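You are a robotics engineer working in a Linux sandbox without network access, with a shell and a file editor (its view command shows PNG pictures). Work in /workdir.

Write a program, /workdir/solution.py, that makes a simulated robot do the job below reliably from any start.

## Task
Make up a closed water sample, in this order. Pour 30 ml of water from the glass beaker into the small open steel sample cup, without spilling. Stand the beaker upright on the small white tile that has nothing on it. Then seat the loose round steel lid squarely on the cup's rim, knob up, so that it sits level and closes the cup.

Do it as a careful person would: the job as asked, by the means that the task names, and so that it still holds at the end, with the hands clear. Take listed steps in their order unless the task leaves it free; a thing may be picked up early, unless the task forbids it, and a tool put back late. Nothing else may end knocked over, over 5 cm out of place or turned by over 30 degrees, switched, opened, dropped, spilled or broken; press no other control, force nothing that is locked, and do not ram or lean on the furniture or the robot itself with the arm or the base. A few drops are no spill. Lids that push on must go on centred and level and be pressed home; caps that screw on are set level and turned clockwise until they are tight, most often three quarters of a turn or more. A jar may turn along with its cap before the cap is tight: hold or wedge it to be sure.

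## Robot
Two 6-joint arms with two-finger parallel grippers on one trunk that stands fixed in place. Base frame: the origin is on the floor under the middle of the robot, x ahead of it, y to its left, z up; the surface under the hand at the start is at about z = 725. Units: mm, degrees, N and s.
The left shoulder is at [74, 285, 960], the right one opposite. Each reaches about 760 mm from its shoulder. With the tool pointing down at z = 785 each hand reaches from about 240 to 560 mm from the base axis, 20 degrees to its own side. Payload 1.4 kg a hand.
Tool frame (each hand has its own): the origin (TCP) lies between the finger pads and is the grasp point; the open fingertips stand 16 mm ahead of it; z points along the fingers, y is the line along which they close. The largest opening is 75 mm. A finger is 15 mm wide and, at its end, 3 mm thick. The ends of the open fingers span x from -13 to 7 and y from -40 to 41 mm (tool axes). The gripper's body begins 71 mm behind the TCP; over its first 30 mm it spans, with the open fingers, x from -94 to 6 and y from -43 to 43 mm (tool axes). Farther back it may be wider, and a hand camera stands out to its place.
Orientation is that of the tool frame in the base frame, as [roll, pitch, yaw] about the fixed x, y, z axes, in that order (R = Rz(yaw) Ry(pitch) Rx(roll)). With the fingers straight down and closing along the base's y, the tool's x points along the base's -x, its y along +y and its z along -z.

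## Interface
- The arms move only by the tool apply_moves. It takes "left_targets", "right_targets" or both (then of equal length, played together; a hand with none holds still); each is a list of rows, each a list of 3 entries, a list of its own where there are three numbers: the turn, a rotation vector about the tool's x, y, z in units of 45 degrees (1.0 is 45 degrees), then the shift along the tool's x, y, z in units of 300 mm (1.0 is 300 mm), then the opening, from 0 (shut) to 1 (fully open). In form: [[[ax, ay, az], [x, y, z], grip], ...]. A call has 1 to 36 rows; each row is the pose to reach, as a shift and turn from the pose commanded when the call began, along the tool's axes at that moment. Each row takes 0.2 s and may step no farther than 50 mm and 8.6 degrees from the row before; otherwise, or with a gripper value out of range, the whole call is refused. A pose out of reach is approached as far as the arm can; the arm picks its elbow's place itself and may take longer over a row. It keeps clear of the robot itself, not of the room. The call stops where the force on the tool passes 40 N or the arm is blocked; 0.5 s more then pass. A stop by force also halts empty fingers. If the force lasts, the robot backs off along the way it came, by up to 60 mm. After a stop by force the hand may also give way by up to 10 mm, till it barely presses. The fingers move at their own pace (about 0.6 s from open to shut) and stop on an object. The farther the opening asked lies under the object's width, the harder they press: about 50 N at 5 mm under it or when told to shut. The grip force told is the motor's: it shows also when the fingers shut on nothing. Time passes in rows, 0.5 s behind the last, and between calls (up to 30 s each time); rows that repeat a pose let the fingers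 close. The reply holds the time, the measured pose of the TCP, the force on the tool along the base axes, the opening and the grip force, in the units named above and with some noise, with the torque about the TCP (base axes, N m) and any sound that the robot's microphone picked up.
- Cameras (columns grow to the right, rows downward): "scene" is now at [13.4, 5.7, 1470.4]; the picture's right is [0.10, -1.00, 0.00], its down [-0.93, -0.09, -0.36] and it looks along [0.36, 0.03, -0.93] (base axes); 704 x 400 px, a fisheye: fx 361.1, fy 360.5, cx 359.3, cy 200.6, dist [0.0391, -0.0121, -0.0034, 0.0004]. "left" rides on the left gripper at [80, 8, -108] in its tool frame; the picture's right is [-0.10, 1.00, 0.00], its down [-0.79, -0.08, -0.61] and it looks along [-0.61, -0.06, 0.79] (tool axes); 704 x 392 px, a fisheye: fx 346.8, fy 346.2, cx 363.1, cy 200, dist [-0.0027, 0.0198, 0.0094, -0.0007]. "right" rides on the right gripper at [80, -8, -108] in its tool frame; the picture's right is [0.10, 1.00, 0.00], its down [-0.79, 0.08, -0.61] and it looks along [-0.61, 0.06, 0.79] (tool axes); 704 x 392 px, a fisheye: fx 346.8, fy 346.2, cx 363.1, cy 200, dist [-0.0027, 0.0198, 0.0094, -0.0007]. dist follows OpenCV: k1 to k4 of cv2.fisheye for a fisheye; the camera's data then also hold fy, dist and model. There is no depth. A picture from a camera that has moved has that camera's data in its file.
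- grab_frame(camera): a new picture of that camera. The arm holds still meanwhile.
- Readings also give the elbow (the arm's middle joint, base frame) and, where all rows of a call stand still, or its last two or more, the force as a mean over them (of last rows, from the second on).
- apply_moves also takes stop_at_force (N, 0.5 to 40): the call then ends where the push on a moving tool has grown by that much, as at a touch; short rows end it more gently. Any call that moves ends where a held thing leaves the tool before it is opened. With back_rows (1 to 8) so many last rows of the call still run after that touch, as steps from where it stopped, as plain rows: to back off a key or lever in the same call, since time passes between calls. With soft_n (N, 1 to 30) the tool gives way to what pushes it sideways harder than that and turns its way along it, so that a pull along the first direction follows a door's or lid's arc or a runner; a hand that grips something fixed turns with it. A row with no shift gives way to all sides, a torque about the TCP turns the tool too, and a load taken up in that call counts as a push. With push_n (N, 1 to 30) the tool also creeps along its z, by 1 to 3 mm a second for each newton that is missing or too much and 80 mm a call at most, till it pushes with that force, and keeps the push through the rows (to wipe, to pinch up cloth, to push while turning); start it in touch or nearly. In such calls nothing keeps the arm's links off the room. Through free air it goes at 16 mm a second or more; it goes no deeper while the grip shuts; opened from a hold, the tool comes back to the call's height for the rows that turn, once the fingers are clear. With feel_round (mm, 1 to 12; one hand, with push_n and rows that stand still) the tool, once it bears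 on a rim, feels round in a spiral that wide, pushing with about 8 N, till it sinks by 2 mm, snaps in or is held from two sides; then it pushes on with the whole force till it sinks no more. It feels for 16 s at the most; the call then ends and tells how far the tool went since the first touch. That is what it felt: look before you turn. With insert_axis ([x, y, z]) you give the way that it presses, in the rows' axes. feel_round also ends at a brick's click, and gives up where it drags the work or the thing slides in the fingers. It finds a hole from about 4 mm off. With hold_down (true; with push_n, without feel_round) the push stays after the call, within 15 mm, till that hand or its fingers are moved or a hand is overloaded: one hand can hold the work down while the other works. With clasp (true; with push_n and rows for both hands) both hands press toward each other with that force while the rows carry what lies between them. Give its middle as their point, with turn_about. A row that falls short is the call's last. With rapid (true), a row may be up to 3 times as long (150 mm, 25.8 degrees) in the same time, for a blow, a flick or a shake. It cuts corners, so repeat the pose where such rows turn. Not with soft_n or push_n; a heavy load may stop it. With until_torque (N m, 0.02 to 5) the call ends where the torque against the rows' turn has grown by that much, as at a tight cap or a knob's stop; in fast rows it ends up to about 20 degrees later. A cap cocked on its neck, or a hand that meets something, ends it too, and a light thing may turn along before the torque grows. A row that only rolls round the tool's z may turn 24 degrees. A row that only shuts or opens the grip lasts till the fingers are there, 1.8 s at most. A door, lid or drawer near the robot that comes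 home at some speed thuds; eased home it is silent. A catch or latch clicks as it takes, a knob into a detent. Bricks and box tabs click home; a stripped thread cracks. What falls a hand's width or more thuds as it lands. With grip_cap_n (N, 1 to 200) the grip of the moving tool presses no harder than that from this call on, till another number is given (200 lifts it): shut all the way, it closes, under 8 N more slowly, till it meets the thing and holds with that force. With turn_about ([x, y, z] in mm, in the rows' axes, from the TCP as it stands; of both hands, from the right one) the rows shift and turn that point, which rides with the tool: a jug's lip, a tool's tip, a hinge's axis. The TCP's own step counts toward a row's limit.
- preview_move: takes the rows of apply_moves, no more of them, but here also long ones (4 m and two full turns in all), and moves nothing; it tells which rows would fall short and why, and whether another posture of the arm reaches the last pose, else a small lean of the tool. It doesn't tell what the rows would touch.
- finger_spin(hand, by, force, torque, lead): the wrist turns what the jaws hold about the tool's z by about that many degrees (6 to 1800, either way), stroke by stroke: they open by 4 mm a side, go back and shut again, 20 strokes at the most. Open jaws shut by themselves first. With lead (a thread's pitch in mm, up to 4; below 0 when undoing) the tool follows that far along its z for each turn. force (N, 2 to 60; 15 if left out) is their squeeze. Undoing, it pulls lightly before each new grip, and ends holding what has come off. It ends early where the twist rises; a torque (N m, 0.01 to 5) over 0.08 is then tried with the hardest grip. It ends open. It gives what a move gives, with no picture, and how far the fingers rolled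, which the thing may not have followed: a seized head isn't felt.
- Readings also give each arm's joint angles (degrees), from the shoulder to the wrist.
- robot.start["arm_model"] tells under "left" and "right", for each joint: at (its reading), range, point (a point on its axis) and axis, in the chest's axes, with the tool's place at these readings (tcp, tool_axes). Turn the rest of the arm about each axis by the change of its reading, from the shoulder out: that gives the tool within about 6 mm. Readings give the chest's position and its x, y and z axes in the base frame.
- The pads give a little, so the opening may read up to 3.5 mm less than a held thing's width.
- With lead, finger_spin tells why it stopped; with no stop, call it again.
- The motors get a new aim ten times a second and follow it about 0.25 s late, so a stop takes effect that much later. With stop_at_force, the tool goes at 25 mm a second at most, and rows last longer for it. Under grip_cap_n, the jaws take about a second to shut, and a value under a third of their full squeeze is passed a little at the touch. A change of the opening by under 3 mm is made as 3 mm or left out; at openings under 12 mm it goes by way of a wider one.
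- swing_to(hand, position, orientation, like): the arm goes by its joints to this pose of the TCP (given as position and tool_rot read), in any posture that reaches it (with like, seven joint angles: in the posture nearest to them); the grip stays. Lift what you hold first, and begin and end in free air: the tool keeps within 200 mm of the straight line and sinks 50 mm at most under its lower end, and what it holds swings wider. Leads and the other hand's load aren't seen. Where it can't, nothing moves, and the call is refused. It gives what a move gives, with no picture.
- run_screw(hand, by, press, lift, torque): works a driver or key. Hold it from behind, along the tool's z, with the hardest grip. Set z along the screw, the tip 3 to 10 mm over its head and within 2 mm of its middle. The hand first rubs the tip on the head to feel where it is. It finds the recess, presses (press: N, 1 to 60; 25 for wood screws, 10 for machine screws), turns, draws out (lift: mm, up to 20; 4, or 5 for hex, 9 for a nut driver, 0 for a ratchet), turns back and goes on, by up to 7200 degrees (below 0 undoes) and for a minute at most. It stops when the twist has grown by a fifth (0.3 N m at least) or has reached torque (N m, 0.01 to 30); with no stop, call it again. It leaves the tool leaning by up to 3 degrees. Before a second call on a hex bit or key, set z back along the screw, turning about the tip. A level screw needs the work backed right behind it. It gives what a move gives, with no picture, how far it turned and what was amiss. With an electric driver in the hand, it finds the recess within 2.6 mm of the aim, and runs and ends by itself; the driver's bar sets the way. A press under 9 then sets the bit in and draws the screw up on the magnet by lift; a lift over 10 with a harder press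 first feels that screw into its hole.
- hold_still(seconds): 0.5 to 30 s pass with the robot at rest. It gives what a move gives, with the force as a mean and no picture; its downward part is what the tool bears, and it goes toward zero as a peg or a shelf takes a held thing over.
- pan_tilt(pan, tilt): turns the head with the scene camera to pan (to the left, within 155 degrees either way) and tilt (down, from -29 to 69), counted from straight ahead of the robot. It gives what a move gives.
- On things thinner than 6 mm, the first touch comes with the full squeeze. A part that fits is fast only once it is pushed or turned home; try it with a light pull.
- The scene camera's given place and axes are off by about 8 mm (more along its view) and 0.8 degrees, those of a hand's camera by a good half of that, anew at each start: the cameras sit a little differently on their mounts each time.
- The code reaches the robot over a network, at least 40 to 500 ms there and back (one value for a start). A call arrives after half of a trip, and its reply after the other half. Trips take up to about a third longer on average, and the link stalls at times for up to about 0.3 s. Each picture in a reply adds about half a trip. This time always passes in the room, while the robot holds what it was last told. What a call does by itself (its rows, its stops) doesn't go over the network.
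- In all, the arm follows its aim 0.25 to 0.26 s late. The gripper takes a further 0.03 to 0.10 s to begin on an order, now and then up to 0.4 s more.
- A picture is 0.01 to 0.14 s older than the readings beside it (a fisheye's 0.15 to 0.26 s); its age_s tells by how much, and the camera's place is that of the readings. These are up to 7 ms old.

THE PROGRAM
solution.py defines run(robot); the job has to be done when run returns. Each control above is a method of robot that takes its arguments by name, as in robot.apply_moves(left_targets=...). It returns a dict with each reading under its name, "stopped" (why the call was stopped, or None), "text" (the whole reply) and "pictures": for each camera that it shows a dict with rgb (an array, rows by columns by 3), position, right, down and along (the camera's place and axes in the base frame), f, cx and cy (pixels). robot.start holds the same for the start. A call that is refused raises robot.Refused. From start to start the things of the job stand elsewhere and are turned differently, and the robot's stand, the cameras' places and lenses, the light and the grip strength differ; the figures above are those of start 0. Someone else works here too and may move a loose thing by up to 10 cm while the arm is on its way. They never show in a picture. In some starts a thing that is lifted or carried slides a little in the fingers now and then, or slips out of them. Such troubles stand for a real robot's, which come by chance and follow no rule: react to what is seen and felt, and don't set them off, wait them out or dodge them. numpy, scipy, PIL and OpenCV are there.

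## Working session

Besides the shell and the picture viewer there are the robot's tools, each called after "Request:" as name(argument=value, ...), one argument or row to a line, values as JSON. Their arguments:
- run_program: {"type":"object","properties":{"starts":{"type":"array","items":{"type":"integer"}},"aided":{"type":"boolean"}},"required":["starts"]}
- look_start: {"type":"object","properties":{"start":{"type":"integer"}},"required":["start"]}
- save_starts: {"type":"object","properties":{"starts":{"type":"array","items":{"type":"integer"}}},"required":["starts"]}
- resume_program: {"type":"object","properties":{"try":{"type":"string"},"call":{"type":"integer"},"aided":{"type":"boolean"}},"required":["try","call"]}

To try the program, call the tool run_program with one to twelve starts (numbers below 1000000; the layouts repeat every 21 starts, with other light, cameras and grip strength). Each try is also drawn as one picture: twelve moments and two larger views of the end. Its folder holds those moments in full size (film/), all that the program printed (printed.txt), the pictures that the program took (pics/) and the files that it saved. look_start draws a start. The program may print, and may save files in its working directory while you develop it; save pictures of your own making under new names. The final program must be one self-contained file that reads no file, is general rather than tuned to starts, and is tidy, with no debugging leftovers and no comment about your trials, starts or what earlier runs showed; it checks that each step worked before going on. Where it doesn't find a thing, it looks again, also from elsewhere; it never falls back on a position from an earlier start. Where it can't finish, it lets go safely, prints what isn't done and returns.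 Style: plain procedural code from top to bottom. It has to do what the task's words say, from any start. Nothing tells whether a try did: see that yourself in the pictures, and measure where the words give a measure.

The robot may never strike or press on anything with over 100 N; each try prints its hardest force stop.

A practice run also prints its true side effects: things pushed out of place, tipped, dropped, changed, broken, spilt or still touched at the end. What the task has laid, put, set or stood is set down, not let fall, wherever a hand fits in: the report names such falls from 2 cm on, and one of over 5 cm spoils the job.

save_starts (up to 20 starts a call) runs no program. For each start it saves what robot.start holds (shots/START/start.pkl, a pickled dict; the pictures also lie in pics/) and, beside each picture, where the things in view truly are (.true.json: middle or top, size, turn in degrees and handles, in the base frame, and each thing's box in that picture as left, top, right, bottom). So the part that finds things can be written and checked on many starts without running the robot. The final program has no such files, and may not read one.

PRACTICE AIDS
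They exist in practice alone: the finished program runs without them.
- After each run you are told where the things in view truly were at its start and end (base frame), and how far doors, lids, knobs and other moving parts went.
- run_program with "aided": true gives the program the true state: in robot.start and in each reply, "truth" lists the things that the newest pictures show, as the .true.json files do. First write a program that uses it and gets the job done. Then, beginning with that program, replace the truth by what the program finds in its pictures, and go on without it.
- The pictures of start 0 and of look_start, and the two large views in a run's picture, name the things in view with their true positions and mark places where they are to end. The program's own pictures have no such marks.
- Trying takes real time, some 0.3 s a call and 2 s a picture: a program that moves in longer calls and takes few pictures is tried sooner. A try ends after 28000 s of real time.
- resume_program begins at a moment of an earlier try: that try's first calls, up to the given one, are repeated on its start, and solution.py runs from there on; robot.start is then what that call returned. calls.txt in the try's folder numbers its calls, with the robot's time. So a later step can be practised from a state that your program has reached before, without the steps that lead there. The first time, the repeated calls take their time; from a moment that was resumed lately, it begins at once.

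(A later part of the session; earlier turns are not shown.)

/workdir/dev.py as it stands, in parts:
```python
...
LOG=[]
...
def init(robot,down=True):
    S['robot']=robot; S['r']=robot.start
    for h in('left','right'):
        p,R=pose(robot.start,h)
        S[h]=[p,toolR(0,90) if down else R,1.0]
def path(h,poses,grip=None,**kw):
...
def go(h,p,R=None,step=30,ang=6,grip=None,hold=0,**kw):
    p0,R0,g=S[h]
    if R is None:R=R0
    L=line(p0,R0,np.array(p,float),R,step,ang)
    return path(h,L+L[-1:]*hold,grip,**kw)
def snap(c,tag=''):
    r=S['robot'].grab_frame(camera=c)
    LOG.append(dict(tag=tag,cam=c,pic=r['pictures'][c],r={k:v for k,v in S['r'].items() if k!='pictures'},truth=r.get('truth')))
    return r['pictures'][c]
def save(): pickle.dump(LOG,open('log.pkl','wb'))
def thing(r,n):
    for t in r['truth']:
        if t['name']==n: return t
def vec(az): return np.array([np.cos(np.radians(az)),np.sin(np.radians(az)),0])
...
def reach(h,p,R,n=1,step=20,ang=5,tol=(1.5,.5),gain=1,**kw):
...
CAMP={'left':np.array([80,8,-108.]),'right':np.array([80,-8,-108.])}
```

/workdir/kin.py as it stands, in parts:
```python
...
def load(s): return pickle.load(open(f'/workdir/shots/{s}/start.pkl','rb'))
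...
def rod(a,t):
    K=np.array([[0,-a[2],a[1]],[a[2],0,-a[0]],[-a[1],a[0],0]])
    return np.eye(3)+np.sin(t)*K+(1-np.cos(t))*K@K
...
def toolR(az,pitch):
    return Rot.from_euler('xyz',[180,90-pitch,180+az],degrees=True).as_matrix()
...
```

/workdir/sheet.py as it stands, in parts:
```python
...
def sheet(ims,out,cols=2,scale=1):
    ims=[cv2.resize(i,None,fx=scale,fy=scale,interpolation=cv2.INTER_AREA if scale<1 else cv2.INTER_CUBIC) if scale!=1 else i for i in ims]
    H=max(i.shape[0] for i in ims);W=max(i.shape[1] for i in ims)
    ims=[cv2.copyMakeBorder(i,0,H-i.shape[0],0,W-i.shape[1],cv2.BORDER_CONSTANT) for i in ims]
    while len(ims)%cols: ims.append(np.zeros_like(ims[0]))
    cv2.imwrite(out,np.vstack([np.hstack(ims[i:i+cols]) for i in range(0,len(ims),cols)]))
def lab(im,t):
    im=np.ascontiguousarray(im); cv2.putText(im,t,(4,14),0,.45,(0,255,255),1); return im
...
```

View /workdir/view/s2.png

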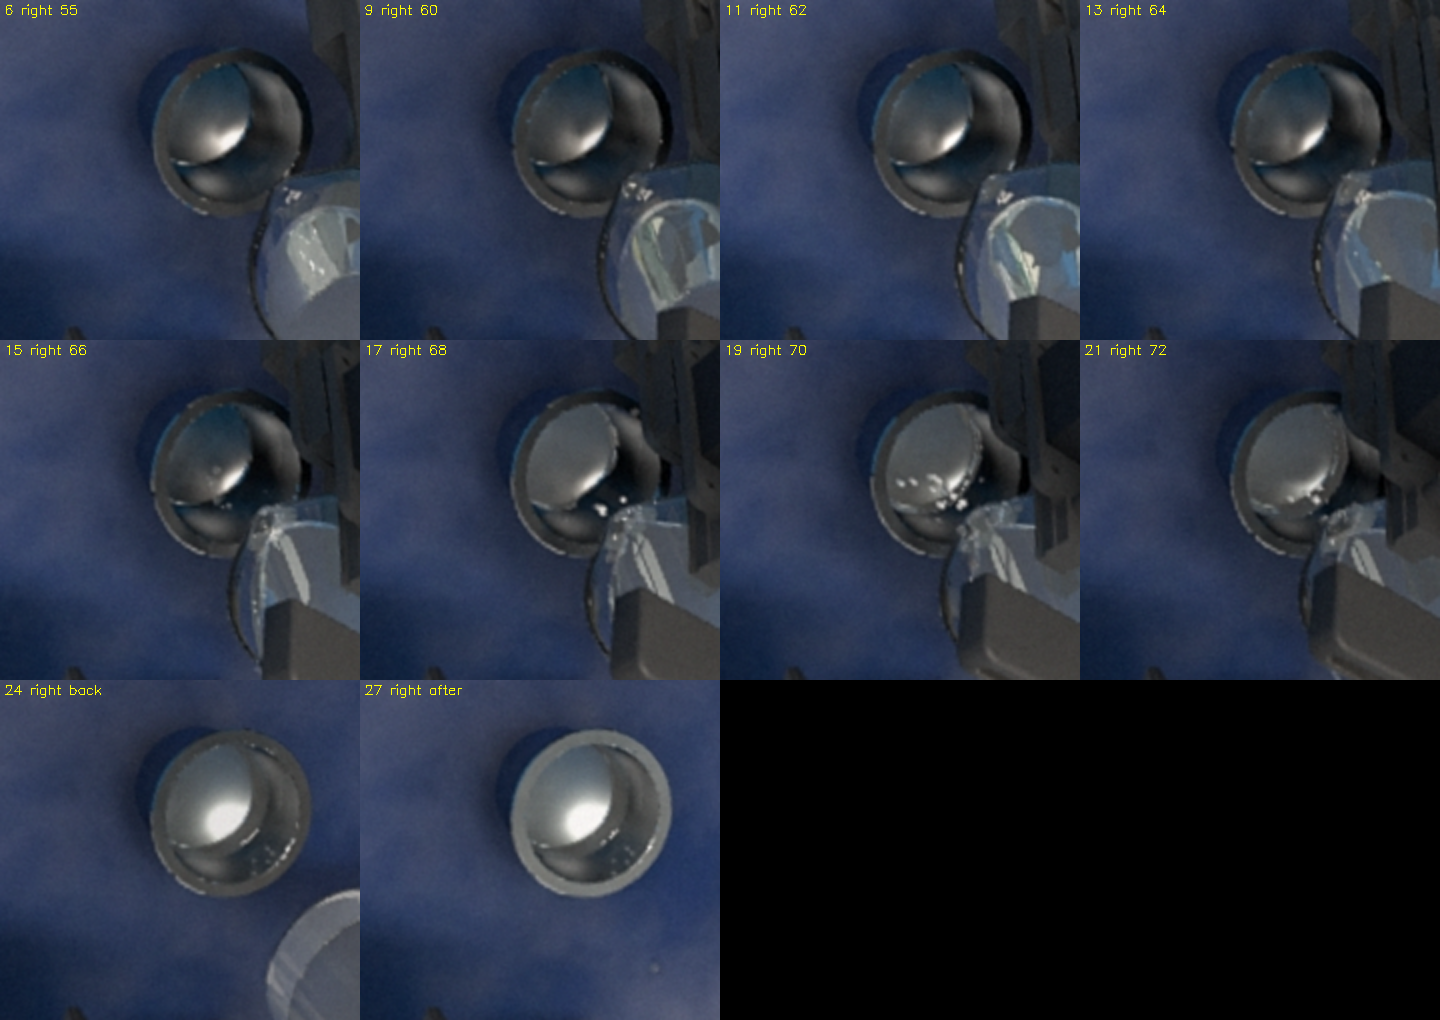

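View /workdir/view/s.png

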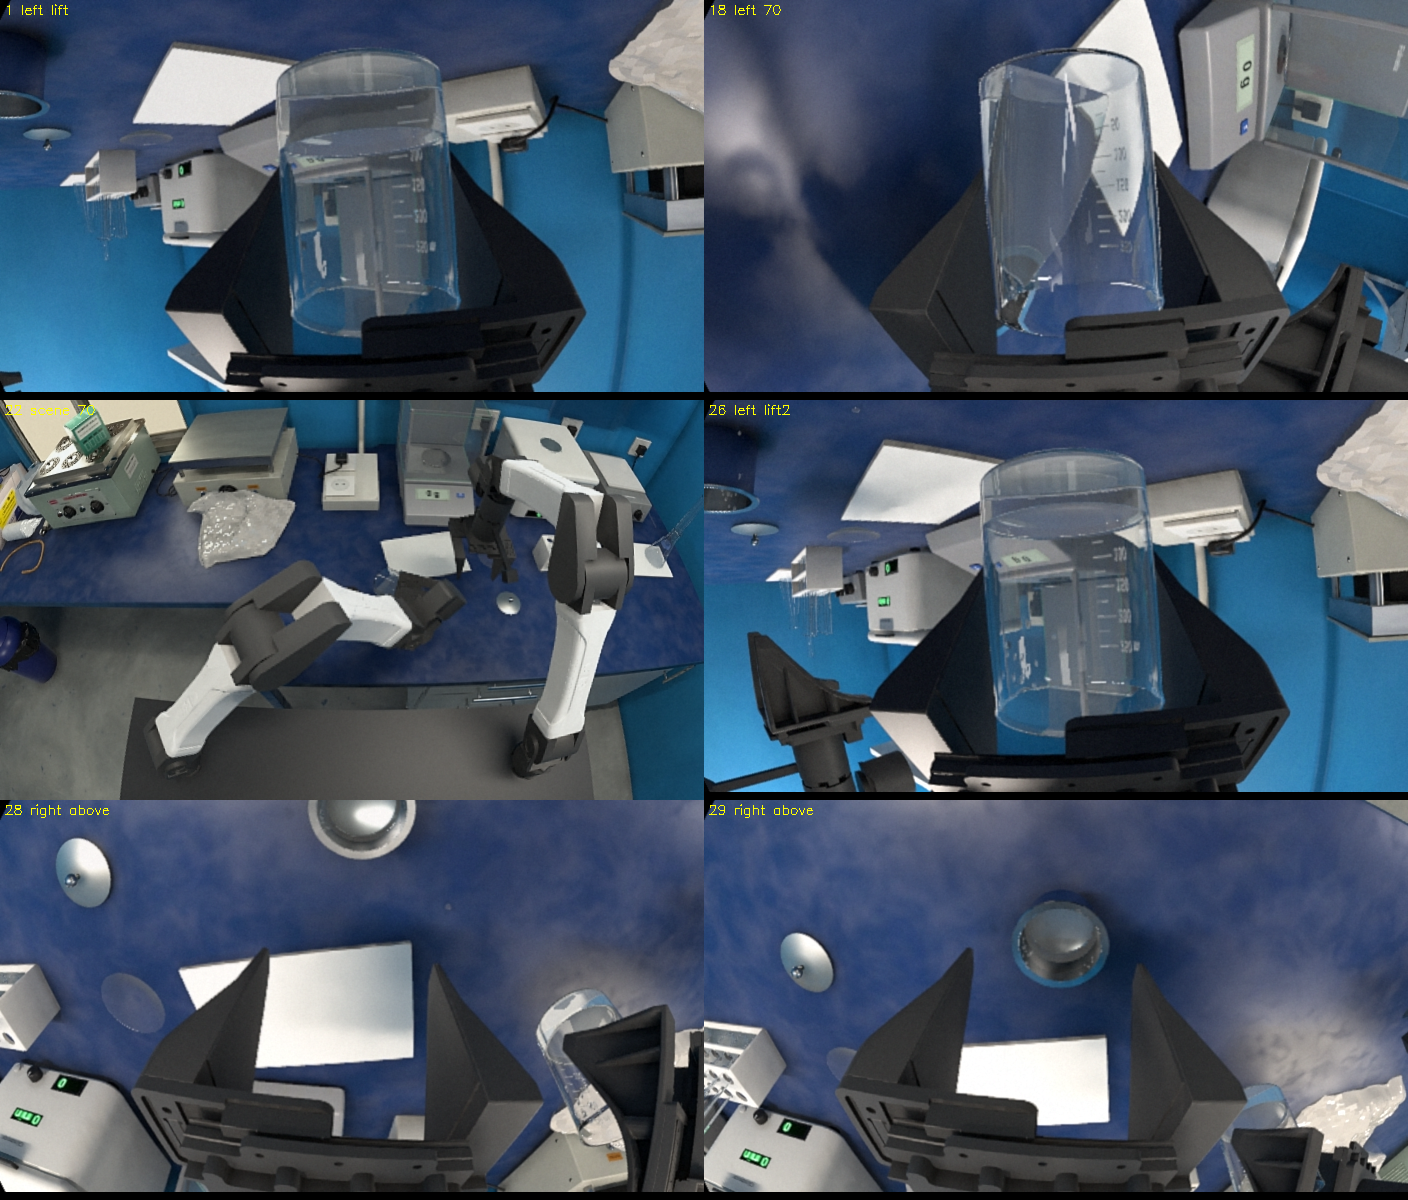

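Request:
run_program(
  starts=[10,14],
  aided=true,
)

```text
start 10: the program ran to its end; ended at 93 s after 65 calls; force stops 0; side effects: beaker is still touched; picture: runs/007_start10/film.png
truly, at the start (base frame, mm): lab beaker middle [504.0, 83.0, 772.0], turned -115.0 degrees; steel sample cup middle [356.0, -82.0, 746.0], turned -104.0 degrees; small white tile middle [522.0, -88.0, 728.0], turned 13.0 degrees; flat cup lid middle [490.0, -288.0, 737.0], turned -114.0 degrees; sixth sample cup rim top [356.0, -82.0, 766.0], turned 141.0 degrees; watch glass middle [590.0, -360.0, 730.0], turned -90.0 degrees; test tube middle [565.0, -513.0, 804.0], turned 161.0 degrees; napkin pack middle [669.0, 323.0, 776.0], turned -81.0 degrees; test tube middle [566.0, -543.0, 804.0], turned 161.0 degrees
truly, at the end (base frame, mm): lab beaker middle [508.0, 82.0, 840.0], turned -106.0 degrees; steel sample cup middle [356.0, -82.0, 746.0], turned -104.0 degrees; small white tile middle [522.0, -88.0, 728.0], turned 13.0 degrees; flat cup lid middle [490.0, -288.0, 737.0], turned -114.0 degrees; sixth sample cup rim top [356.0, -82.0, 766.0], turned 141.0 degrees; napkin pack middle [669.0, 323.0, 776.0], turned -81.0 degrees; watch glass middle [590.0, -360.0, 730.0], turned -90.0 degrees; hot plate dial middle [773.0, 373.0, 788.0], turned to 0.0 degrees (shut 0.0, open 270.0); black hot plate plug middle [920.0, 50.0, 779.0], turned -90.0 degrees; top drawer middle [501.0, -425.0, 616.0], slid to 0.0 (shut 0.0, open 455.0); black hot plate cord middle [926.0, 118.0, 751.0]
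truly, parts that move: top drawer slides from 0 (shut) to 455 (open) mm: 0 at the start, 0 to 0 on the way, 0 at the end; hot plate dial turns from 0 (shut) to 270 (open) degrees: 0 at the start, 0 to 0 on the way, 0 at the end; lab balance tare button slides from 0 (shut) to 2 (open) mm: -0 at the start, -0 to -0 on the way, -0 at the end
1, 0.0, 112.9, -12.2, 124.2, -54.9] []
     err [ 0.1 -0.2  0.9] [-0.1 -0.  -0. ]
{'name': 'lab beaker', 'centre': [404.0, -31.0, 798.0], 'size': [75.0, 71.0, 95.0], 'yaw': 179.0, 'tilt': 69, 'foot_top_z': [736.0, 861.0]}
t=68.0 left p=[395.3 -35.  808.3] dp=[ -1.9   6.7 -12.8] dR=[0.9 2.3 0.2] F=[-2.0, 3.0, -0.3] w=70.4 g=54.3 q=[60.5, 40.8, 0.0, 112.1, -12.2, 126.0, -55.6] []
     err [-1.2  0.6 -0.5] [ 0.2 -0.  -0.2]
{'name': 'lab beaker', 'centre': [405.0, -33.0, 800.0], 'size': [75.0, 71.0, 95.0], 'yaw': 177.0, 'tilt': 70, 'foot_top_z': [739.0, 861.0]}
t=72.3 left p=[394.7 -37.  811.8] dp=[ -2.    5.2 -11.1] dR=[ 0.9  2.  -0.2] F=[-2.3, 3.3, -0.4] w=70.4 g=54.2 q=[61.2, 41.2, 0.0, 111.8, -12.7, 127.9, -56.9] []
     err [-1.1  2.1 -2.2] [0.2 0.3 0.2]
{'name': 'lab beaker', 'centre': [405.0, -35.0, 804.0], 'size': [75.0, 71.0, 95.0], 'yaw': 174.0, 'tilt': 73, 'foot_top_z': [744.0, 864.0]}
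t=75.0 left p=[394.4 -33.9 798.7] dp=[ -4.    4.8 -17.8] dR=[ 2.6  1.4 -0.3] F=[2.0, -4.3, -4.2] w=70.4 g=54.7 q=[58.3, 39.1, 0.0, 113.9, -12.4, 118.2, -52.0] []
     err [1.4 1.5 5.6] [-1.6  0.7  0.2]
t=76.5 left p=[397.  -31.9 808.3] dp=[ -3.4   4.5 -18. ] dR=[ 2.6  1.5 -0.2] F=[2.5, -3.6, -4.0] w=70.4 g=54.5 q=[54.4, 34.1, 0.0, 115.9, -10.9, 107.4, -47.0] []
     err [-0.6  0.2  0.2] [-0.  -0.1 -0.2]
t=78.7 left p=[400.2 -25.9 827. ] dp=[ -3.9   6.4 -17.9] dR=[2.5 1.7 0.1] F=[1.9, -1.4, -4.2] w=70.4 g=54.7 q=[46.2, 27.5, 0.0, 118.1, -8.9, 87.4, -39.4] []
     err [-0.1 -1.6  0.1] [ 0.1 -0.3 -0.4]
t=81.4 left p=[399.4 -30.5 843.4] dp=[-2.4  5.9 -9.5] dR=[2.  1.1 0.3] F=[-1.9, 0.1, 1.6] w=70.4 g=54.7 q=[35.8, 27.2, 0.0, 119.6, -15.6, 58.9, -24.9] []
     err [-1.5  0.5 -8.4] [ 0.5  0.6 -0.2]
t=86.5 left p=[497.6  80.9 843.9] dp=[ -8.8   3.8 -12.6] dR=[ 1.7  1.7 -0.6] F=[-3.8, 1.7, 1.2] w=70.4 g=55.0 q=[26.3, 26.8, 0.0, 121.4, -22.9, 89.2, 0.1] []
     err [6.4 2.1 3.1] [ 0.3 -0.6  0.9]
t=87.5 left p=[505.1  83.3 846.5] dp=[ -7.7   4.1 -13.1] dR=[ 1.7  1.8 -0.1] F=[-6.4, 2.4, -1.1] w=70.4 g=53.9 q=[26.0, 27.3, 0.0, 120.1, -22.3, 90.3, 0.3] []
     err [-1.1 -0.3  0.5] [ 0.  -0.1 -0.5]
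t=90.1 right p=[416.3 -80.5 858.5] dp=[0.9 1.6 6.2] dR=[ 1.  -0.5  0.4] F=[-3.2, -2.2, -1.0] w=75.0 g=0.1 q=[28.8, 44.7, 0.0, 70.2, 64.3, 90.1, 28.6] []
     err [-0.3 -1.5 -8.5] [-0.3  0.8 -0.2]
t=92.1 right p=[337.  -81.7 842.1] dp=[ 1.9  1.9 -1.7] dR=[0.3 0.2 0.2] F=[3.8, 1.4, -0.6] w=75.0 g=0.0 q=[34.3, 32.3, 0.0, 95.2, 53.5, 90.1, 34.5] []
     err [-1.  -0.3  7.9] [ 0.7 -0.7  0.2]

start 14: the program ran to its end; ended at 95 s after 67 calls; force stops 0; side effects: spilled 9 ml or g; beaker is still touched; something was spilt; picture: runs/007_start14/film.png
truly, at the start (base frame, mm): lab beaker middle [433.0, 158.0, 772.0], turned -111.0 degrees; steel sample cup middle [298.0, -60.0, 746.0], turned 144.0 degrees; small white tile middle [596.0, -53.0, 728.0], turned 101.0 degrees; flat cup lid middle [421.0, -241.0, 737.0], turned 143.0 degrees; sixth sample cup rim top [298.0, -60.0, 766.0], turned 29.0 degrees; test tube middle [565.0, -413.0, 804.0], turned 161.0 degrees; watch glass middle [590.0, -260.0, 730.0], turned -90.0 degrees; test tube middle [566.0, -443.0, 804.0], turned 161.0 degrees; test tube middle [568.0, -473.0, 804.0], turned 161.0 degrees; test tube middle [600.0, -441.0, 804.0], turned 147.0 degrees; top drawer middle [501.0, -325.0, 616.0], slid to 0.0 (shut 0.0, open 455.0); test tube middle [606.0, -501.0, 804.0], turned 111.0 degrees; test tube rack middle [590.0, -490.0, 762.0], turned -87.0 degrees; test tube middle [575.0, -533.0, 804.0], turned 110.0 degrees
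truly, at the end (base frame, mm): lab beaker middle [439.0, 155.0, 840.0], turned -128.0 degrees; steel sample cup middle [298.0, -60.0, 746.0], turned 144.0 degrees; small white tile middle [596.0, -53.0, 728.0], turned 101.0 degrees; flat cup lid middle [421.0, -241.0, 737.0], turned 143.0 degrees; sixth sample cup rim top [298.0, -60.0, 766.0], turned 29.0 degrees; watch glass middle [590.0, -260.0, 730.0], turned -90.0 degrees; napkin pack middle [669.0, 423.0, 776.0], turned -81.0 degrees; top drawer middle [501.0, -325.0, 616.0], slid to 0.0 (shut 0.0, open 455.0)
truly, parts that move: top drawer slides from 0 (shut) to 455 (open) mm: 0 at the start, 0 to 0 on the way, 0 at the end; second drawer slides from 0 (shut) to 455 (open) mm: 0 at the start, 0 to 0 on the way, 0 at the end; lab balance tare button slides from 0 (shut) to 2 (open) mm: -0 at the start, -0 to -0 on the way, -0 at the end
, 0.0, 124.9, -14.3, 128.0, -48.9] []
     err [-0.2 -0.3 -0.1] [-0.   0.1  0.2]
{'name': 'lab beaker', 'centre': [347.0, -11.0, 804.0], 'size': [75.0, 71.0, 95.0], 'yaw': 159.0, 'tilt': 70, 'foot_top_z': [740.0, 868.0]}
t=70.8 left p=[338.2 -14.2 808.7] dp=[-2.6  1.4 -5.7] dR=[-0.5  1.7 -0.4] F=[-0.7, 3.1, -0.6] w=72.5 g=50.5 q=[66.8, 34.7, 0.0, 123.7, -14.2, 129.9, -49.3] []
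     err [-2.1  1.8 -0.9] [ 0.5  0.2 -0.2]
{'name': 'lab beaker', 'centre': [349.0, -13.0, 806.0], 'size': [75.0, 71.0, 95.0], 'yaw': 158.0, 'tilt': 72, 'foot_top_z': [742.0, 869.0]}
t=75.0 left p=[336.9 -14.2 811.4] dp=[-2.4  1.  -4.4] dR=[-0.6  1.6 -0.7] F=[0.4, 1.6, 0.0] w=72.3 g=50.5 q=[67.5, 34.9, 0.0, 123.4, -13.7, 131.5, -50.4] []
     err [-1.3  1.3 -1.8] [0.3 0.2 0.2]
{'name': 'lab beaker', 'centre': [347.0, -13.0, 809.0], 'size': [75.0, 71.0, 95.0], 'yaw': 156.0, 'tilt': 74, 'foot_top_z': [747.0, 872.0]}
t=77.4 left p=[335.7  -9.5 800.9] dp=[-5.2  2.5 -8.7] dR=[ 1.4  1.3 -0.6] F=[1.6, -5.8, -5.6] w=72.3 g=50.5 q=[64.4, 31.9, 0.0, 126.4, -14.5, 122.0, -46.3] []
     err [ 2.1 -0.9  3.4] [-1.8  0.5  0.1]
t=78.9 left p=[337.1  -9.2 806.6] dp=[ -6.5   3.  -10.5] dR=[ 1.6  1.3 -0.5] F=[1.5, -3.4, -3.9] w=72.3 g=51.2 q=[60.4, 26.7, 0.0, 129.3, -15.2, 111.3, -42.3] []
     err [ 1.3 -0.5  1.9] [-0.2 -0.1 -0.2]
t=81.0 left p=[341.8  -5.4 826.6] dp=[ -6.8   3.1 -11. ] dR=[ 1.5  1.4 -0.7] F=[2.0, -4.7, -2.5] w=72.3 g=50.4 q=[51.1, 18.5, 0.0, 132.5, -14.5, 90.4, -36.5] []
     err [ 0.3 -0.1  0.5] [ 0.1 -0.   0.2]
t=84.3 left p=[341.5  -8.2 841.3] dp=[-4.9  2.9 -4.2] dR=[ 1.1  1.  -0.1] F=[-1.6, 0.1, 1.0] w=70.7 g=52.7 q=[38.5, 17.9, 0.0, 135.4, -23.1, 61.0, -22.5] []
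     err [-1.6  0.2 -6.3] [ 0.5  0.3 -0.3]
t=89.6 left p=[427.8 156.2 837.6] dp=[-10.1   1.1 -13.6] dR=[ 1.   2.3 -1. ] F=[-1.5, -0.6, -3.2] w=69.6 g=46.4 q=[21.0, 12.5, 0.0, 144.8, -31.0, 89.1, 0.0] []
     err [5.2 1.8 9.4] [ 0.1 -1.3  0.9]
t=90.5 left p=[432.9 158.2 846.2] dp=[-10.2   1.3 -14.4] dR=[ 0.9  2.8 -0.9] F=[0.1, -1.6, -4.9] w=69.6 g=46.7 q=[20.7, 11.3, 0.0, 144.0, -29.8, 89.9, 0.1] []
     err [ 0.1 -0.2  0.8] [ 0.  -0.4 -0.1]
t=92.9 right p=[358.2 -60.5 855. ] dp=[1.2 0.3 2.1] dR=[ 1.  -0.1  0. ] F=[0.5, -0.5, -0.2] w=75.0 g=0.0 q=[35.0, 35.7, 0.0, 86.2, 57.1, 90.0, 35.0] []
     err [-0.2  0.5 -5. ] [-0.6  0.8 -0. ]
t=95.0 right p=[276.6 -60.4 846.3] dp=[-0.2 -0.1 -1.6] dR=[0.5 0.6 0.2] F=[5.1, 3.6, -0.1] w=75.0 g=0.1 q=[42.6, 25.1, 0.0, 105.2, 50.5, 89.9, 42.4] []
     err [1.4 0.4 3.7] [ 0.5 -0.7 -0.2]
```

```bash
cd /workdir; python3 sheet.py 007_start10 "cam=='right' and i>5 and tag!='above'" 5 1.6 "(400,0,580,170)"; cp view/s.png view/s2.png;  python3 sheet.py 007_start14 "cam=='right' and i>5 and tag!='above'" 5 1.6 "(400,0,580,170)"; python3 -c "
import cv2,numpy as np
cv2.imwrite('view/s2.png',np.vstack([cv2.imread('view/s2.png'),cv2.imread('view/s.png')]))"; python3 sheet.py 007_start14 "cam=='left'" 5 .9 "(200,10,520,390)"; grep -B3 "name" runs/007_start14/printed.txt | cut -c1-170 | head -24
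```

```text
t=11.5 left p=[370.6 181.1 778.7] dp=[ 3.  -1.8  1.7] dR=[-0.4 -0.6 -0.3] F=[0.6, -0.1, 4.2] w=75.0 g=0.0 q=[20.8, 24.2, 0.0, 162.5, -62.4, 89.6, -0.1] []
t=14.0 left p=[432.9 157.3 779. ] dp=[-0.1 -0.7  2. ] dR=[-0.3 -0.6 -0.1] F=[-3.1, 0.7, 2.2] w=75.0 g=0.0 q=[20.9, 29.1, 0.0, 146.8, -51.7, 89.9, 0.0] []
t=16.0 left p=[432.9 156.9 779.1] dp=[-0.1 -1.1  2.1] dR=[-0.4 -0.7 -0.1] F=[-2.3, 0.7, 3.0] w=73.0 g=52.8 q=[21.0, 29.1, 0.0, 146.8, -51.7, 89.9, 0.1] []
{'name': 'lab beaker', 'centre': [438.0, 154.0, 773.0], 'size': [75.0, 71.0, 95.0], 'yaw': -121.0, 'tilt': 1, 'foot_top_z': [725.0, 821.0]}
--
     err [0.4 0.8 2.7] [-0.  -0.9  0.3]
t=20.5 left p=[435.8 156.7 848.9] dp=[-10.7   2.1 -18. ] dR=[ 0.8  3.8 -0.5] F=[2.8, -1.0, -3.0] w=72.6 g=51.7 q=[20.8, 11.4, 0.0, 143.7, -30.5, 89.9, 0.1] []
     err [-2.8  1.3 -1.9] [0.3 0.2 0. ]
{'name': 'lab beaker', 'centre': [439.0, 153.0, 841.0], 'size': [75.0, 71.0, 95.0], 'yaw': -121.0, 'tilt': 1, 'foot_top_z': [792.0, 889.0]}
--
     err [-1.1  1.1 -0.9] [0.1 0.3 0.1]
t=49.6 left p=[337.4  -9.8 803.6] dp=[-5.2  3.9 -6.8] dR=[ 0.2  2.2 -0.7] F=[0.1, 2.2, -0.3] w=72.6 g=51.6 q=[63.5, 30.6, 0.0, 127.1, -15.0, 119.9, -45.5] []
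     err [ 0.4 -0.6  0.7] [ 0.4 -0.7 -0.1]
{'name': 'lab beaker', 'centre': [347.0, -10.0, 799.0], 'size': [75.0, 71.0, 95.0], 'yaw': 166.0, 'tilt': 62, 'foot_top_z': [731.0, 867.0]}
t=53.9 left p=[337.6 -10.1 804. ] dp=[-5.   4.2 -7.5] dR=[-0.1  2.2 -0.3] F=[-1.2, 3.6, -0.7] w=72.6 g=51.2 q=[64.2, 31.5, 0.0, 126.5, -14.9, 122.2, -46.0] []
     err [-0.  -0.6  1. ] [ 0.5 -0.4 -0.4]
{'name': 'lab beaker', 'centre': [347.0, -10.0, 800.0], 'size': [75.0, 71.0, 95.0], 'yaw': 165.0, 'tilt': 64, 'foot_top_z': [733.0, 867.0]}
t=58.2 left p=[338.3 -12.  805.7] dp=[-4.   2.9 -7. ] dR=[-0.1  2.1 -0.4] F=[-0.1, 3.2, -0.7] w=72.6 g=51.8 q=[65.0, 32.3, 0.0, 125.6, -14.5, 124.2, -47.1] []
     err [-1.  1.  0.] [ 0.3 -0.1 -0.1]
{'name': 'lab beaker', 'centre': [348.0, -11.0, 802.0], 'size': [75.0, 71.0, 95.0], 'yaw': 163.0, 'tilt': 66, 'foot_top_z': [736.0, 868.0]}
t=62.4 left p=[337.5 -12.8 807. ] dp=[-4.4  2.5 -6.4] dR=[-0.3  1.9 -0.6] F=[-2.1, 3.2, 1.0] w=72.5 g=51.2 q=[65.7, 33.0, 0.0, 125.2, -14.8, 126.1, -48.0] []
     err [-0.6  1.4 -0.6] [0.4 0.1 0.1]
{'name': 'lab beaker', 'centre': [348.0, -12.0, 803.0], 'size': [75.0, 71.0, 95.0], 'yaw': 161.0, 'tilt': 68, 'foot_top_z': [738.0, 869.0]}
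t=66.7 left p=[336.7 -11.6 807.2] dp=[-4.6  3.5 -6.6] dR=[-0.   1.9 -0.8] F=[-1.0, 3.5, 0.5] w=72.5 g=50.8 q=[66.4, 33.6, 0.0, 124.9, -14.3, 128.0, -48.9] []
```

View /workdir/view/s2.png

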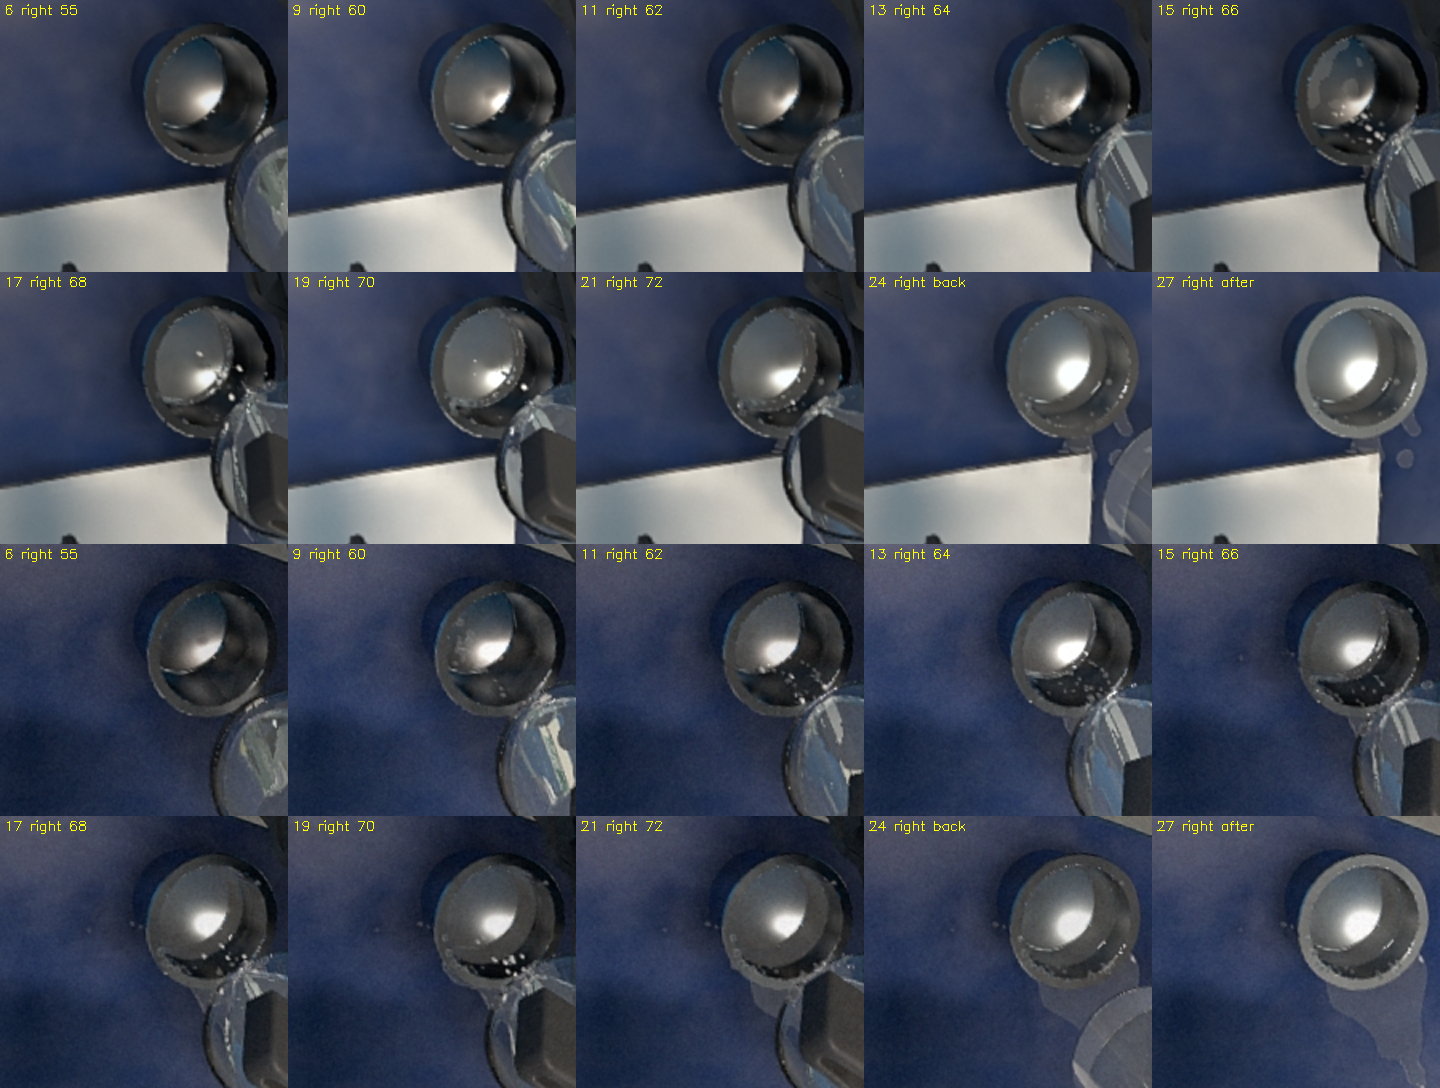

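View /workdir/view/s.png

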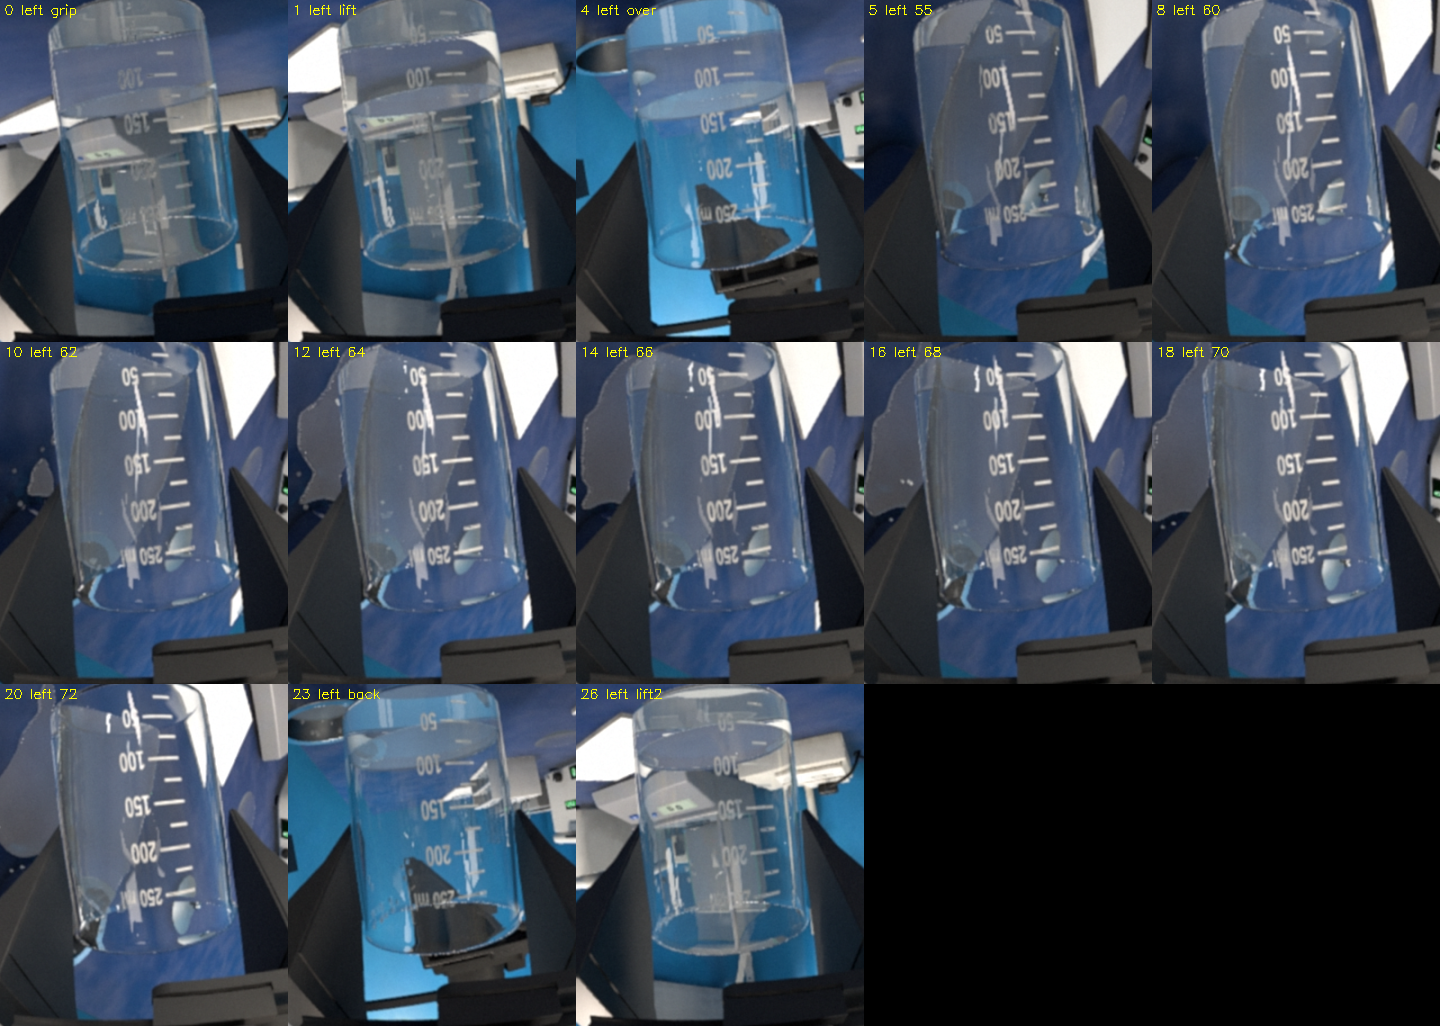

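```bash
cd /workdir; cat > solution.py <<'E'
import sys; sys.path.insert(0,'/workdir')
from dev import *
PSI,AZ=-56,-75
def run(robot):
    try: body(robot)
    finally: save()
def body(robot):
    init(robot)
    b=np.array(thing(robot.start,'lab beaker')['centre']); c=np.array(thing(robot.start,'steel sample cup')['centre'])
    robot.pan_tilt(pan=0,tilt=60)
    go('left',[280,400,980]); go('right',[280,-420,1000])
    az=np.degrees(np.arctan2(b[1]-300,b[0]-60))-15; R=toolR(az,35); u=vec(az)
    g=np.array([b[0],b[1],725+52.])
    go('left',g-u*40+[0,0,130],R)
    go('left',g-u*70+[0,0,50],R)
    go('left',g-u*70,R)
    go('left',g,R,step=8)
    go('left',g,grip=0,hold=4); snap('left','grip');print(LOG[-1]['truth'][0])
    reach('left',g+[0,0,70],R,n=3,step=10); snap('left','lift');print(LOG[-1]['truth'][0])
    Rr=toolR(68,42)
    cam=np.array([c[0],c[1],805])+175*vec(-66)
    pr=cam-Rr@CAMP['right']
    reach('right',pr+[0,0,100],Rr); snap('right','a')
    reach('right',pr,Rr,n=2); snap('right','empty')
    s=vec(AZ+PSI); ax=np.cross([0,0,1],s)
    lipT=R.T@(vec(az+PSI)*35+u*3+[0,0,43])
    def P(t):
        Rt=rod(ax,np.radians(t))@toolR(AZ,35)
        h=np.interp(t,[0,30,50,60,70],[112,80,42,28,20])
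        return np.array([c[0],c[1],766+h])-s*np.interp(t,[0,50],[30,-3])-Rt@lipT,Rt
    reach('left',*P(0),n=2,step=15,ang=3); snap('left','over')
    for t in (15,30,40,50): reach('left',*P(t),step=8,ang=2)
    reach('left',*P(55),n=3,step=8,ang=2)
    snap('left','55');snap('right','55')
    for t in (58,60,62,64,66,68,70,72):
        reach('left',*P(t),ang=.5,hold=0,gain=.5); snap('right',str(t)); print(LOG[-1]['truth'][0])
        robot.hold_still(seconds=2); snap('right',str(t)+'+2')
    for t in (60,50,30,0): reach('left',*P(t),step=10,ang=3)
    snap('left','back');snap('right','back')
    reach('left',g+[0,0,70],R,n=2,step=15,ang=3); snap('left','lift2');snap('right','after');snap('scene','after')
E
```

```text
(no output)
```

Request:
run_program(
  starts=[14],
  aided=true,
)

```text
start 14: the program ran to its end; ended at 99 s after 72 calls; force stops 0; side effects: beaker is still touched; picture: runs/008_start14/film.png
truly, at the start (base frame, mm): lab beaker middle [433.0, 158.0, 772.0], turned -111.0 degrees; steel sample cup middle [298.0, -60.0, 746.0], turned 144.0 degrees; small white tile middle [596.0, -53.0, 728.0], turned 101.0 degrees; flat cup lid middle [421.0, -241.0, 737.0], turned 143.0 degrees; sixth sample cup rim top [298.0, -60.0, 766.0], turned 29.0 degrees; test tube middle [565.0, -413.0, 804.0], turned 161.0 degrees; watch glass middle [590.0, -260.0, 730.0], turned -90.0 degrees; test tube middle [566.0, -443.0, 804.0], turned 161.0 degrees; test tube middle [568.0, -473.0, 804.0], turned 161.0 degrees; test tube middle [600.0, -441.0, 804.0], turned 147.0 degrees; top drawer middle [501.0, -325.0, 616.0], slid to 0.0 (shut 0.0, open 455.0); test tube middle [606.0, -501.0, 804.0], turned 111.0 degrees; test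 tube rack middle [590.0, -490.0, 762.0], turned -87.0 degrees; test tube middle [575.0, -533.0, 804.0], turned 110.0 degrees
truly, at the end (base frame, mm): lab beaker middle [432.0, 158.0, 838.0], turned -109.0 degrees; steel sample cup middle [298.0, -60.0, 746.0], turned 144.0 degrees; small white tile middle [596.0, -53.0, 728.0], turned 101.0 degrees; flat cup lid middle [421.0, -241.0, 737.0], turned 143.0 degrees; sixth sample cup rim top [298.0, -60.0, 766.0], turned 29.0 degrees; watch glass middle [590.0, -260.0, 730.0], turned -90.0 degrees; top drawer middle [501.0, -325.0, 616.0], slid to 0.0 (shut 0.0, open 455.0); test tube middle [565.0, -413.0, 804.0], turned 161.0 degrees; lab balance tare button middle [766.0, -190.0, 786.0], slid to -0.0 (shut 0.0, open 2.0); napkin pack middle [669.0, 423.0, 776.0], turned -81.0 degrees; second drawer middle [501.0, -325.0, 490.0], slid to 0.0 (shut 0.0, open 455.0); test tube middle [600.0, -441.0, 804.0], turned 147.0 degrees; test tube rack middle [590.0, -490.0, 762.0], turned -87.0 degrees
truly, parts that move: top drawer slides from 0 (shut) to 455 (open) mm: 0 at the start, 0 to 0 on the way, 0 at the end; lab balance tare button slides from 0 (shut) to 2 (open) mm: -0 at the start, -0 to -0 on the way, -0 at the end; second drawer slides from 0 (shut) to 455 (open) mm: 0 at the start, 0 to 0 on the way, 0 at the end
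 2.7, -1.0] w=69.3 g=51.5 q=[67.5, 33.9, 0.0, 123.7, -13.1, 127.3, -46.7] []
     err [-0.1  1.7 -0.7] [0.1 0.3 0.3]
{'name': 'lab beaker', 'centre': [338.0, -14.0, 807.0], 'size': [75.0, 71.0, 95.0], 'yaw': -172.0, 'tilt': 70, 'foot_top_z': [748.0, 866.0]}
t=71.6 left p=[331.5 -21.1 806.9] dp=[-2.2  1.5 -4.9] dR=[-0.3  1.9 -0.7] F=[-1.0, 1.3, -0.2] w=69.3 g=51.8 q=[67.8, 34.6, 0.0, 122.9, -12.5, 129.0, -47.4] []
     err [-2.2  0.9 -1.4] [-0.   0.2  0.1]
{'name': 'lab beaker', 'centre': [339.0, -14.0, 808.0], 'size': [75.0, 71.0, 95.0], 'yaw': -175.0, 'tilt': 72, 'foot_top_z': [750.0, 867.0]}
t=76.3 left p=[329.9 -21.1 806.8] dp=[-2.3  1.5 -4.6] dR=[-0.6  1.8 -0.4] F=[-0.4, 1.3, -1.9] w=69.1 g=52.1 q=[68.5, 35.4, 0.0, 122.4, -12.2, 130.9, -47.4] []
     err [-1.   0.4 -1. ] [ 0.4  0.1 -0.3]
{'name': 'lab beaker', 'centre': [337.0, -14.0, 809.0], 'size': [75.0, 71.0, 95.0], 'yaw': -177.0, 'tilt': 73, 'foot_top_z': [751.0, 866.0]}
t=81.3 left p=[328.7 -21.4 808.2] dp=[-2.5  1.6 -4.5] dR=[-0.7  1.6 -0.4] F=[-0.5, 3.7, 0.1] w=69.1 g=51.8 q=[69.2, 36.1, 0.0, 121.9, -12.0, 132.9, -48.3] []
     err [-0.3  0.2 -0.6] [ 0.2  0.3 -0.1]
{'name': 'lab beaker', 'centre': [336.0, -14.0, 811.0], 'size': [75.0, 71.0, 95.0], 'yaw': 179.0, 'tilt': 76, 'foot_top_z': [754.0, 867.0]}
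t=86.3 left p=[328.5 -18.3 799.5] dp=[-4.9  2.1 -9.8] dR=[ 1.6  1.  -0.8] F=[0.7, -3.5, -3.8] w=69.1 g=51.8 q=[66.2, 32.9, 0.0, 125.1, -13.4, 123.1, -45.1] []
     err [ 2.1 -0.4  4.8] [-2.   0.8  0.3]
t=88.0 left p=[330.2 -16.3 808.8] dp=[-6.   3.8 -9.5] dR=[ 1.4  1.3 -0.6] F=[0.6, -3.4, -3.5] w=69.1 g=51.7 q=[61.9, 26.7, 0.0, 128.5, -14.0, 112.0, -40.8] []
     err [ 1.  -1.7 -0.3] [ 0.1 -0.3 -0.2]
t=90.1 left p=[337.8 -12.  826.5] dp=[ -5.9   2.3 -10.1] dR=[ 1.4  1.5 -0.6] F=[2.2, -2.7, -5.2] w=69.1 g=51.7 q=[52.3, 19.0, 0.0, 131.7, -14.0, 91.3, -35.4] []
     err [-0.   1.5  0.6] [ 0.1 -0.2  0. ]
t=92.8 left p=[340.8  -7.4 840.7] dp=[-5.   2.9 -4.4] dR=[ 1.3  1.1 -0. ] F=[1.3, -1.2, -0.2] w=69.1 g=52.0 q=[38.7, 17.7, 0.0, 135.5, -22.7, 61.5, -22.6] []
     err [-0.9 -0.6 -5.7] [ 0.1  0.4 -0.6]
t=96.7 left p=[429.1 154.8 838.8] dp=[ -8.9  -0.3 -12.6] dR=[ 0.7  2.6 -0.8] F=[-1.3, -1.5, -1.7] w=69.1 g=51.5 q=[15.4, 13.4, 0.0, 142.6, -28.0, 72.2, -11.8] []
     err [3.9 3.2 8.2] [ 0.5 -1.5  0.8]
t=97.6 left p=[433.2 157.4 846.8] dp=[ -8.7  -0.9 -12.8] dR=[ 0.3  2.7 -0.4] F=[1.8, -1.3, -3.0] w=69.1 g=51.3 q=[15.3, 12.1, 0.0, 142.6, -28.0, 73.4, -11.6] []
     err [-0.2  0.6  0.2] [ 0.4 -0.2 -0.4]
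```

```bash
cd /workdir; python3 sheet.py 008 "cam=='right' and tag in('a','empty','64','after') or cam=='scene'" 2 
```

```text
(no output)
```

View /workdir/view/s.png

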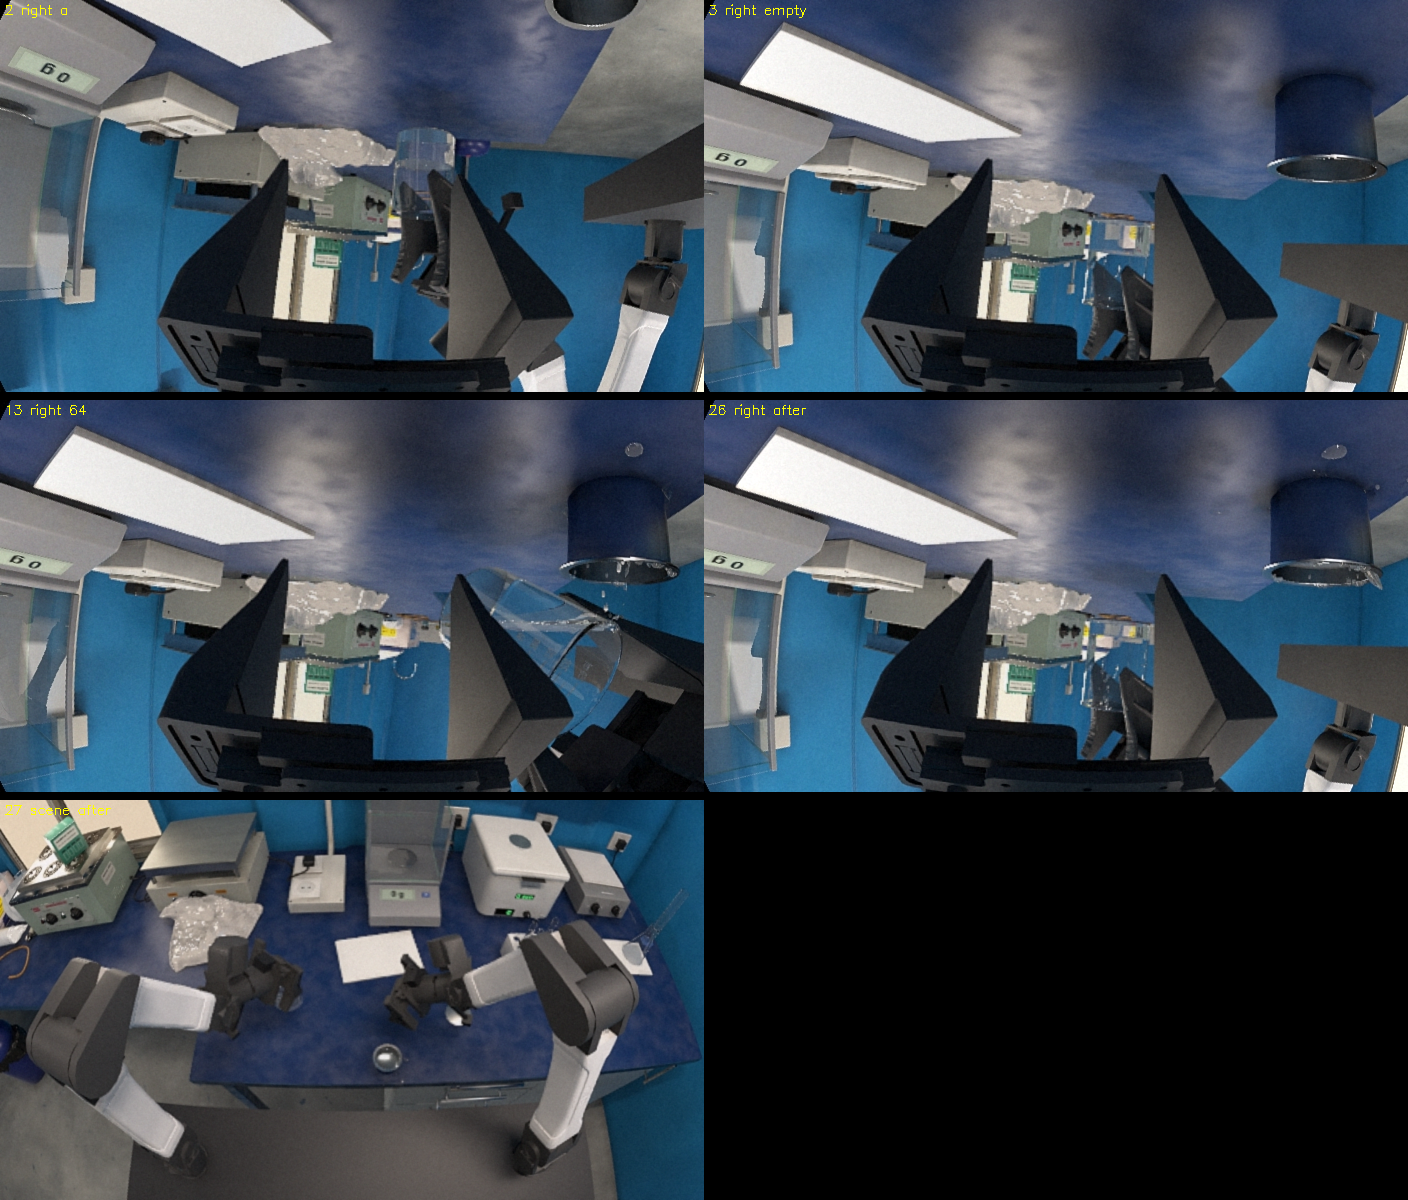

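```bash
cd /workdir; python3 - <<'E'
import pickle,cv2,numpy as np
from sheet import *
L=pickle.load(open('runs/008_start14/log.pkl','rb'))
ims=[]
for i,e in enumerate(L):
    if e['cam']=='right' and 7<=i<=22:
        im=np.ascontiguousarray(e['pic']['rgb'][:,:,::-1])
        cr=im[130:250,555:695][::-1,::-1]
        ims.append(lab(cv2.resize(cr,None,fx=2.6,fy=2.6,interpolation=cv2.INTER_CUBIC),e['tag']))
sheet(ims,'view/s.png',4)
E
```

```text
(no output)
```

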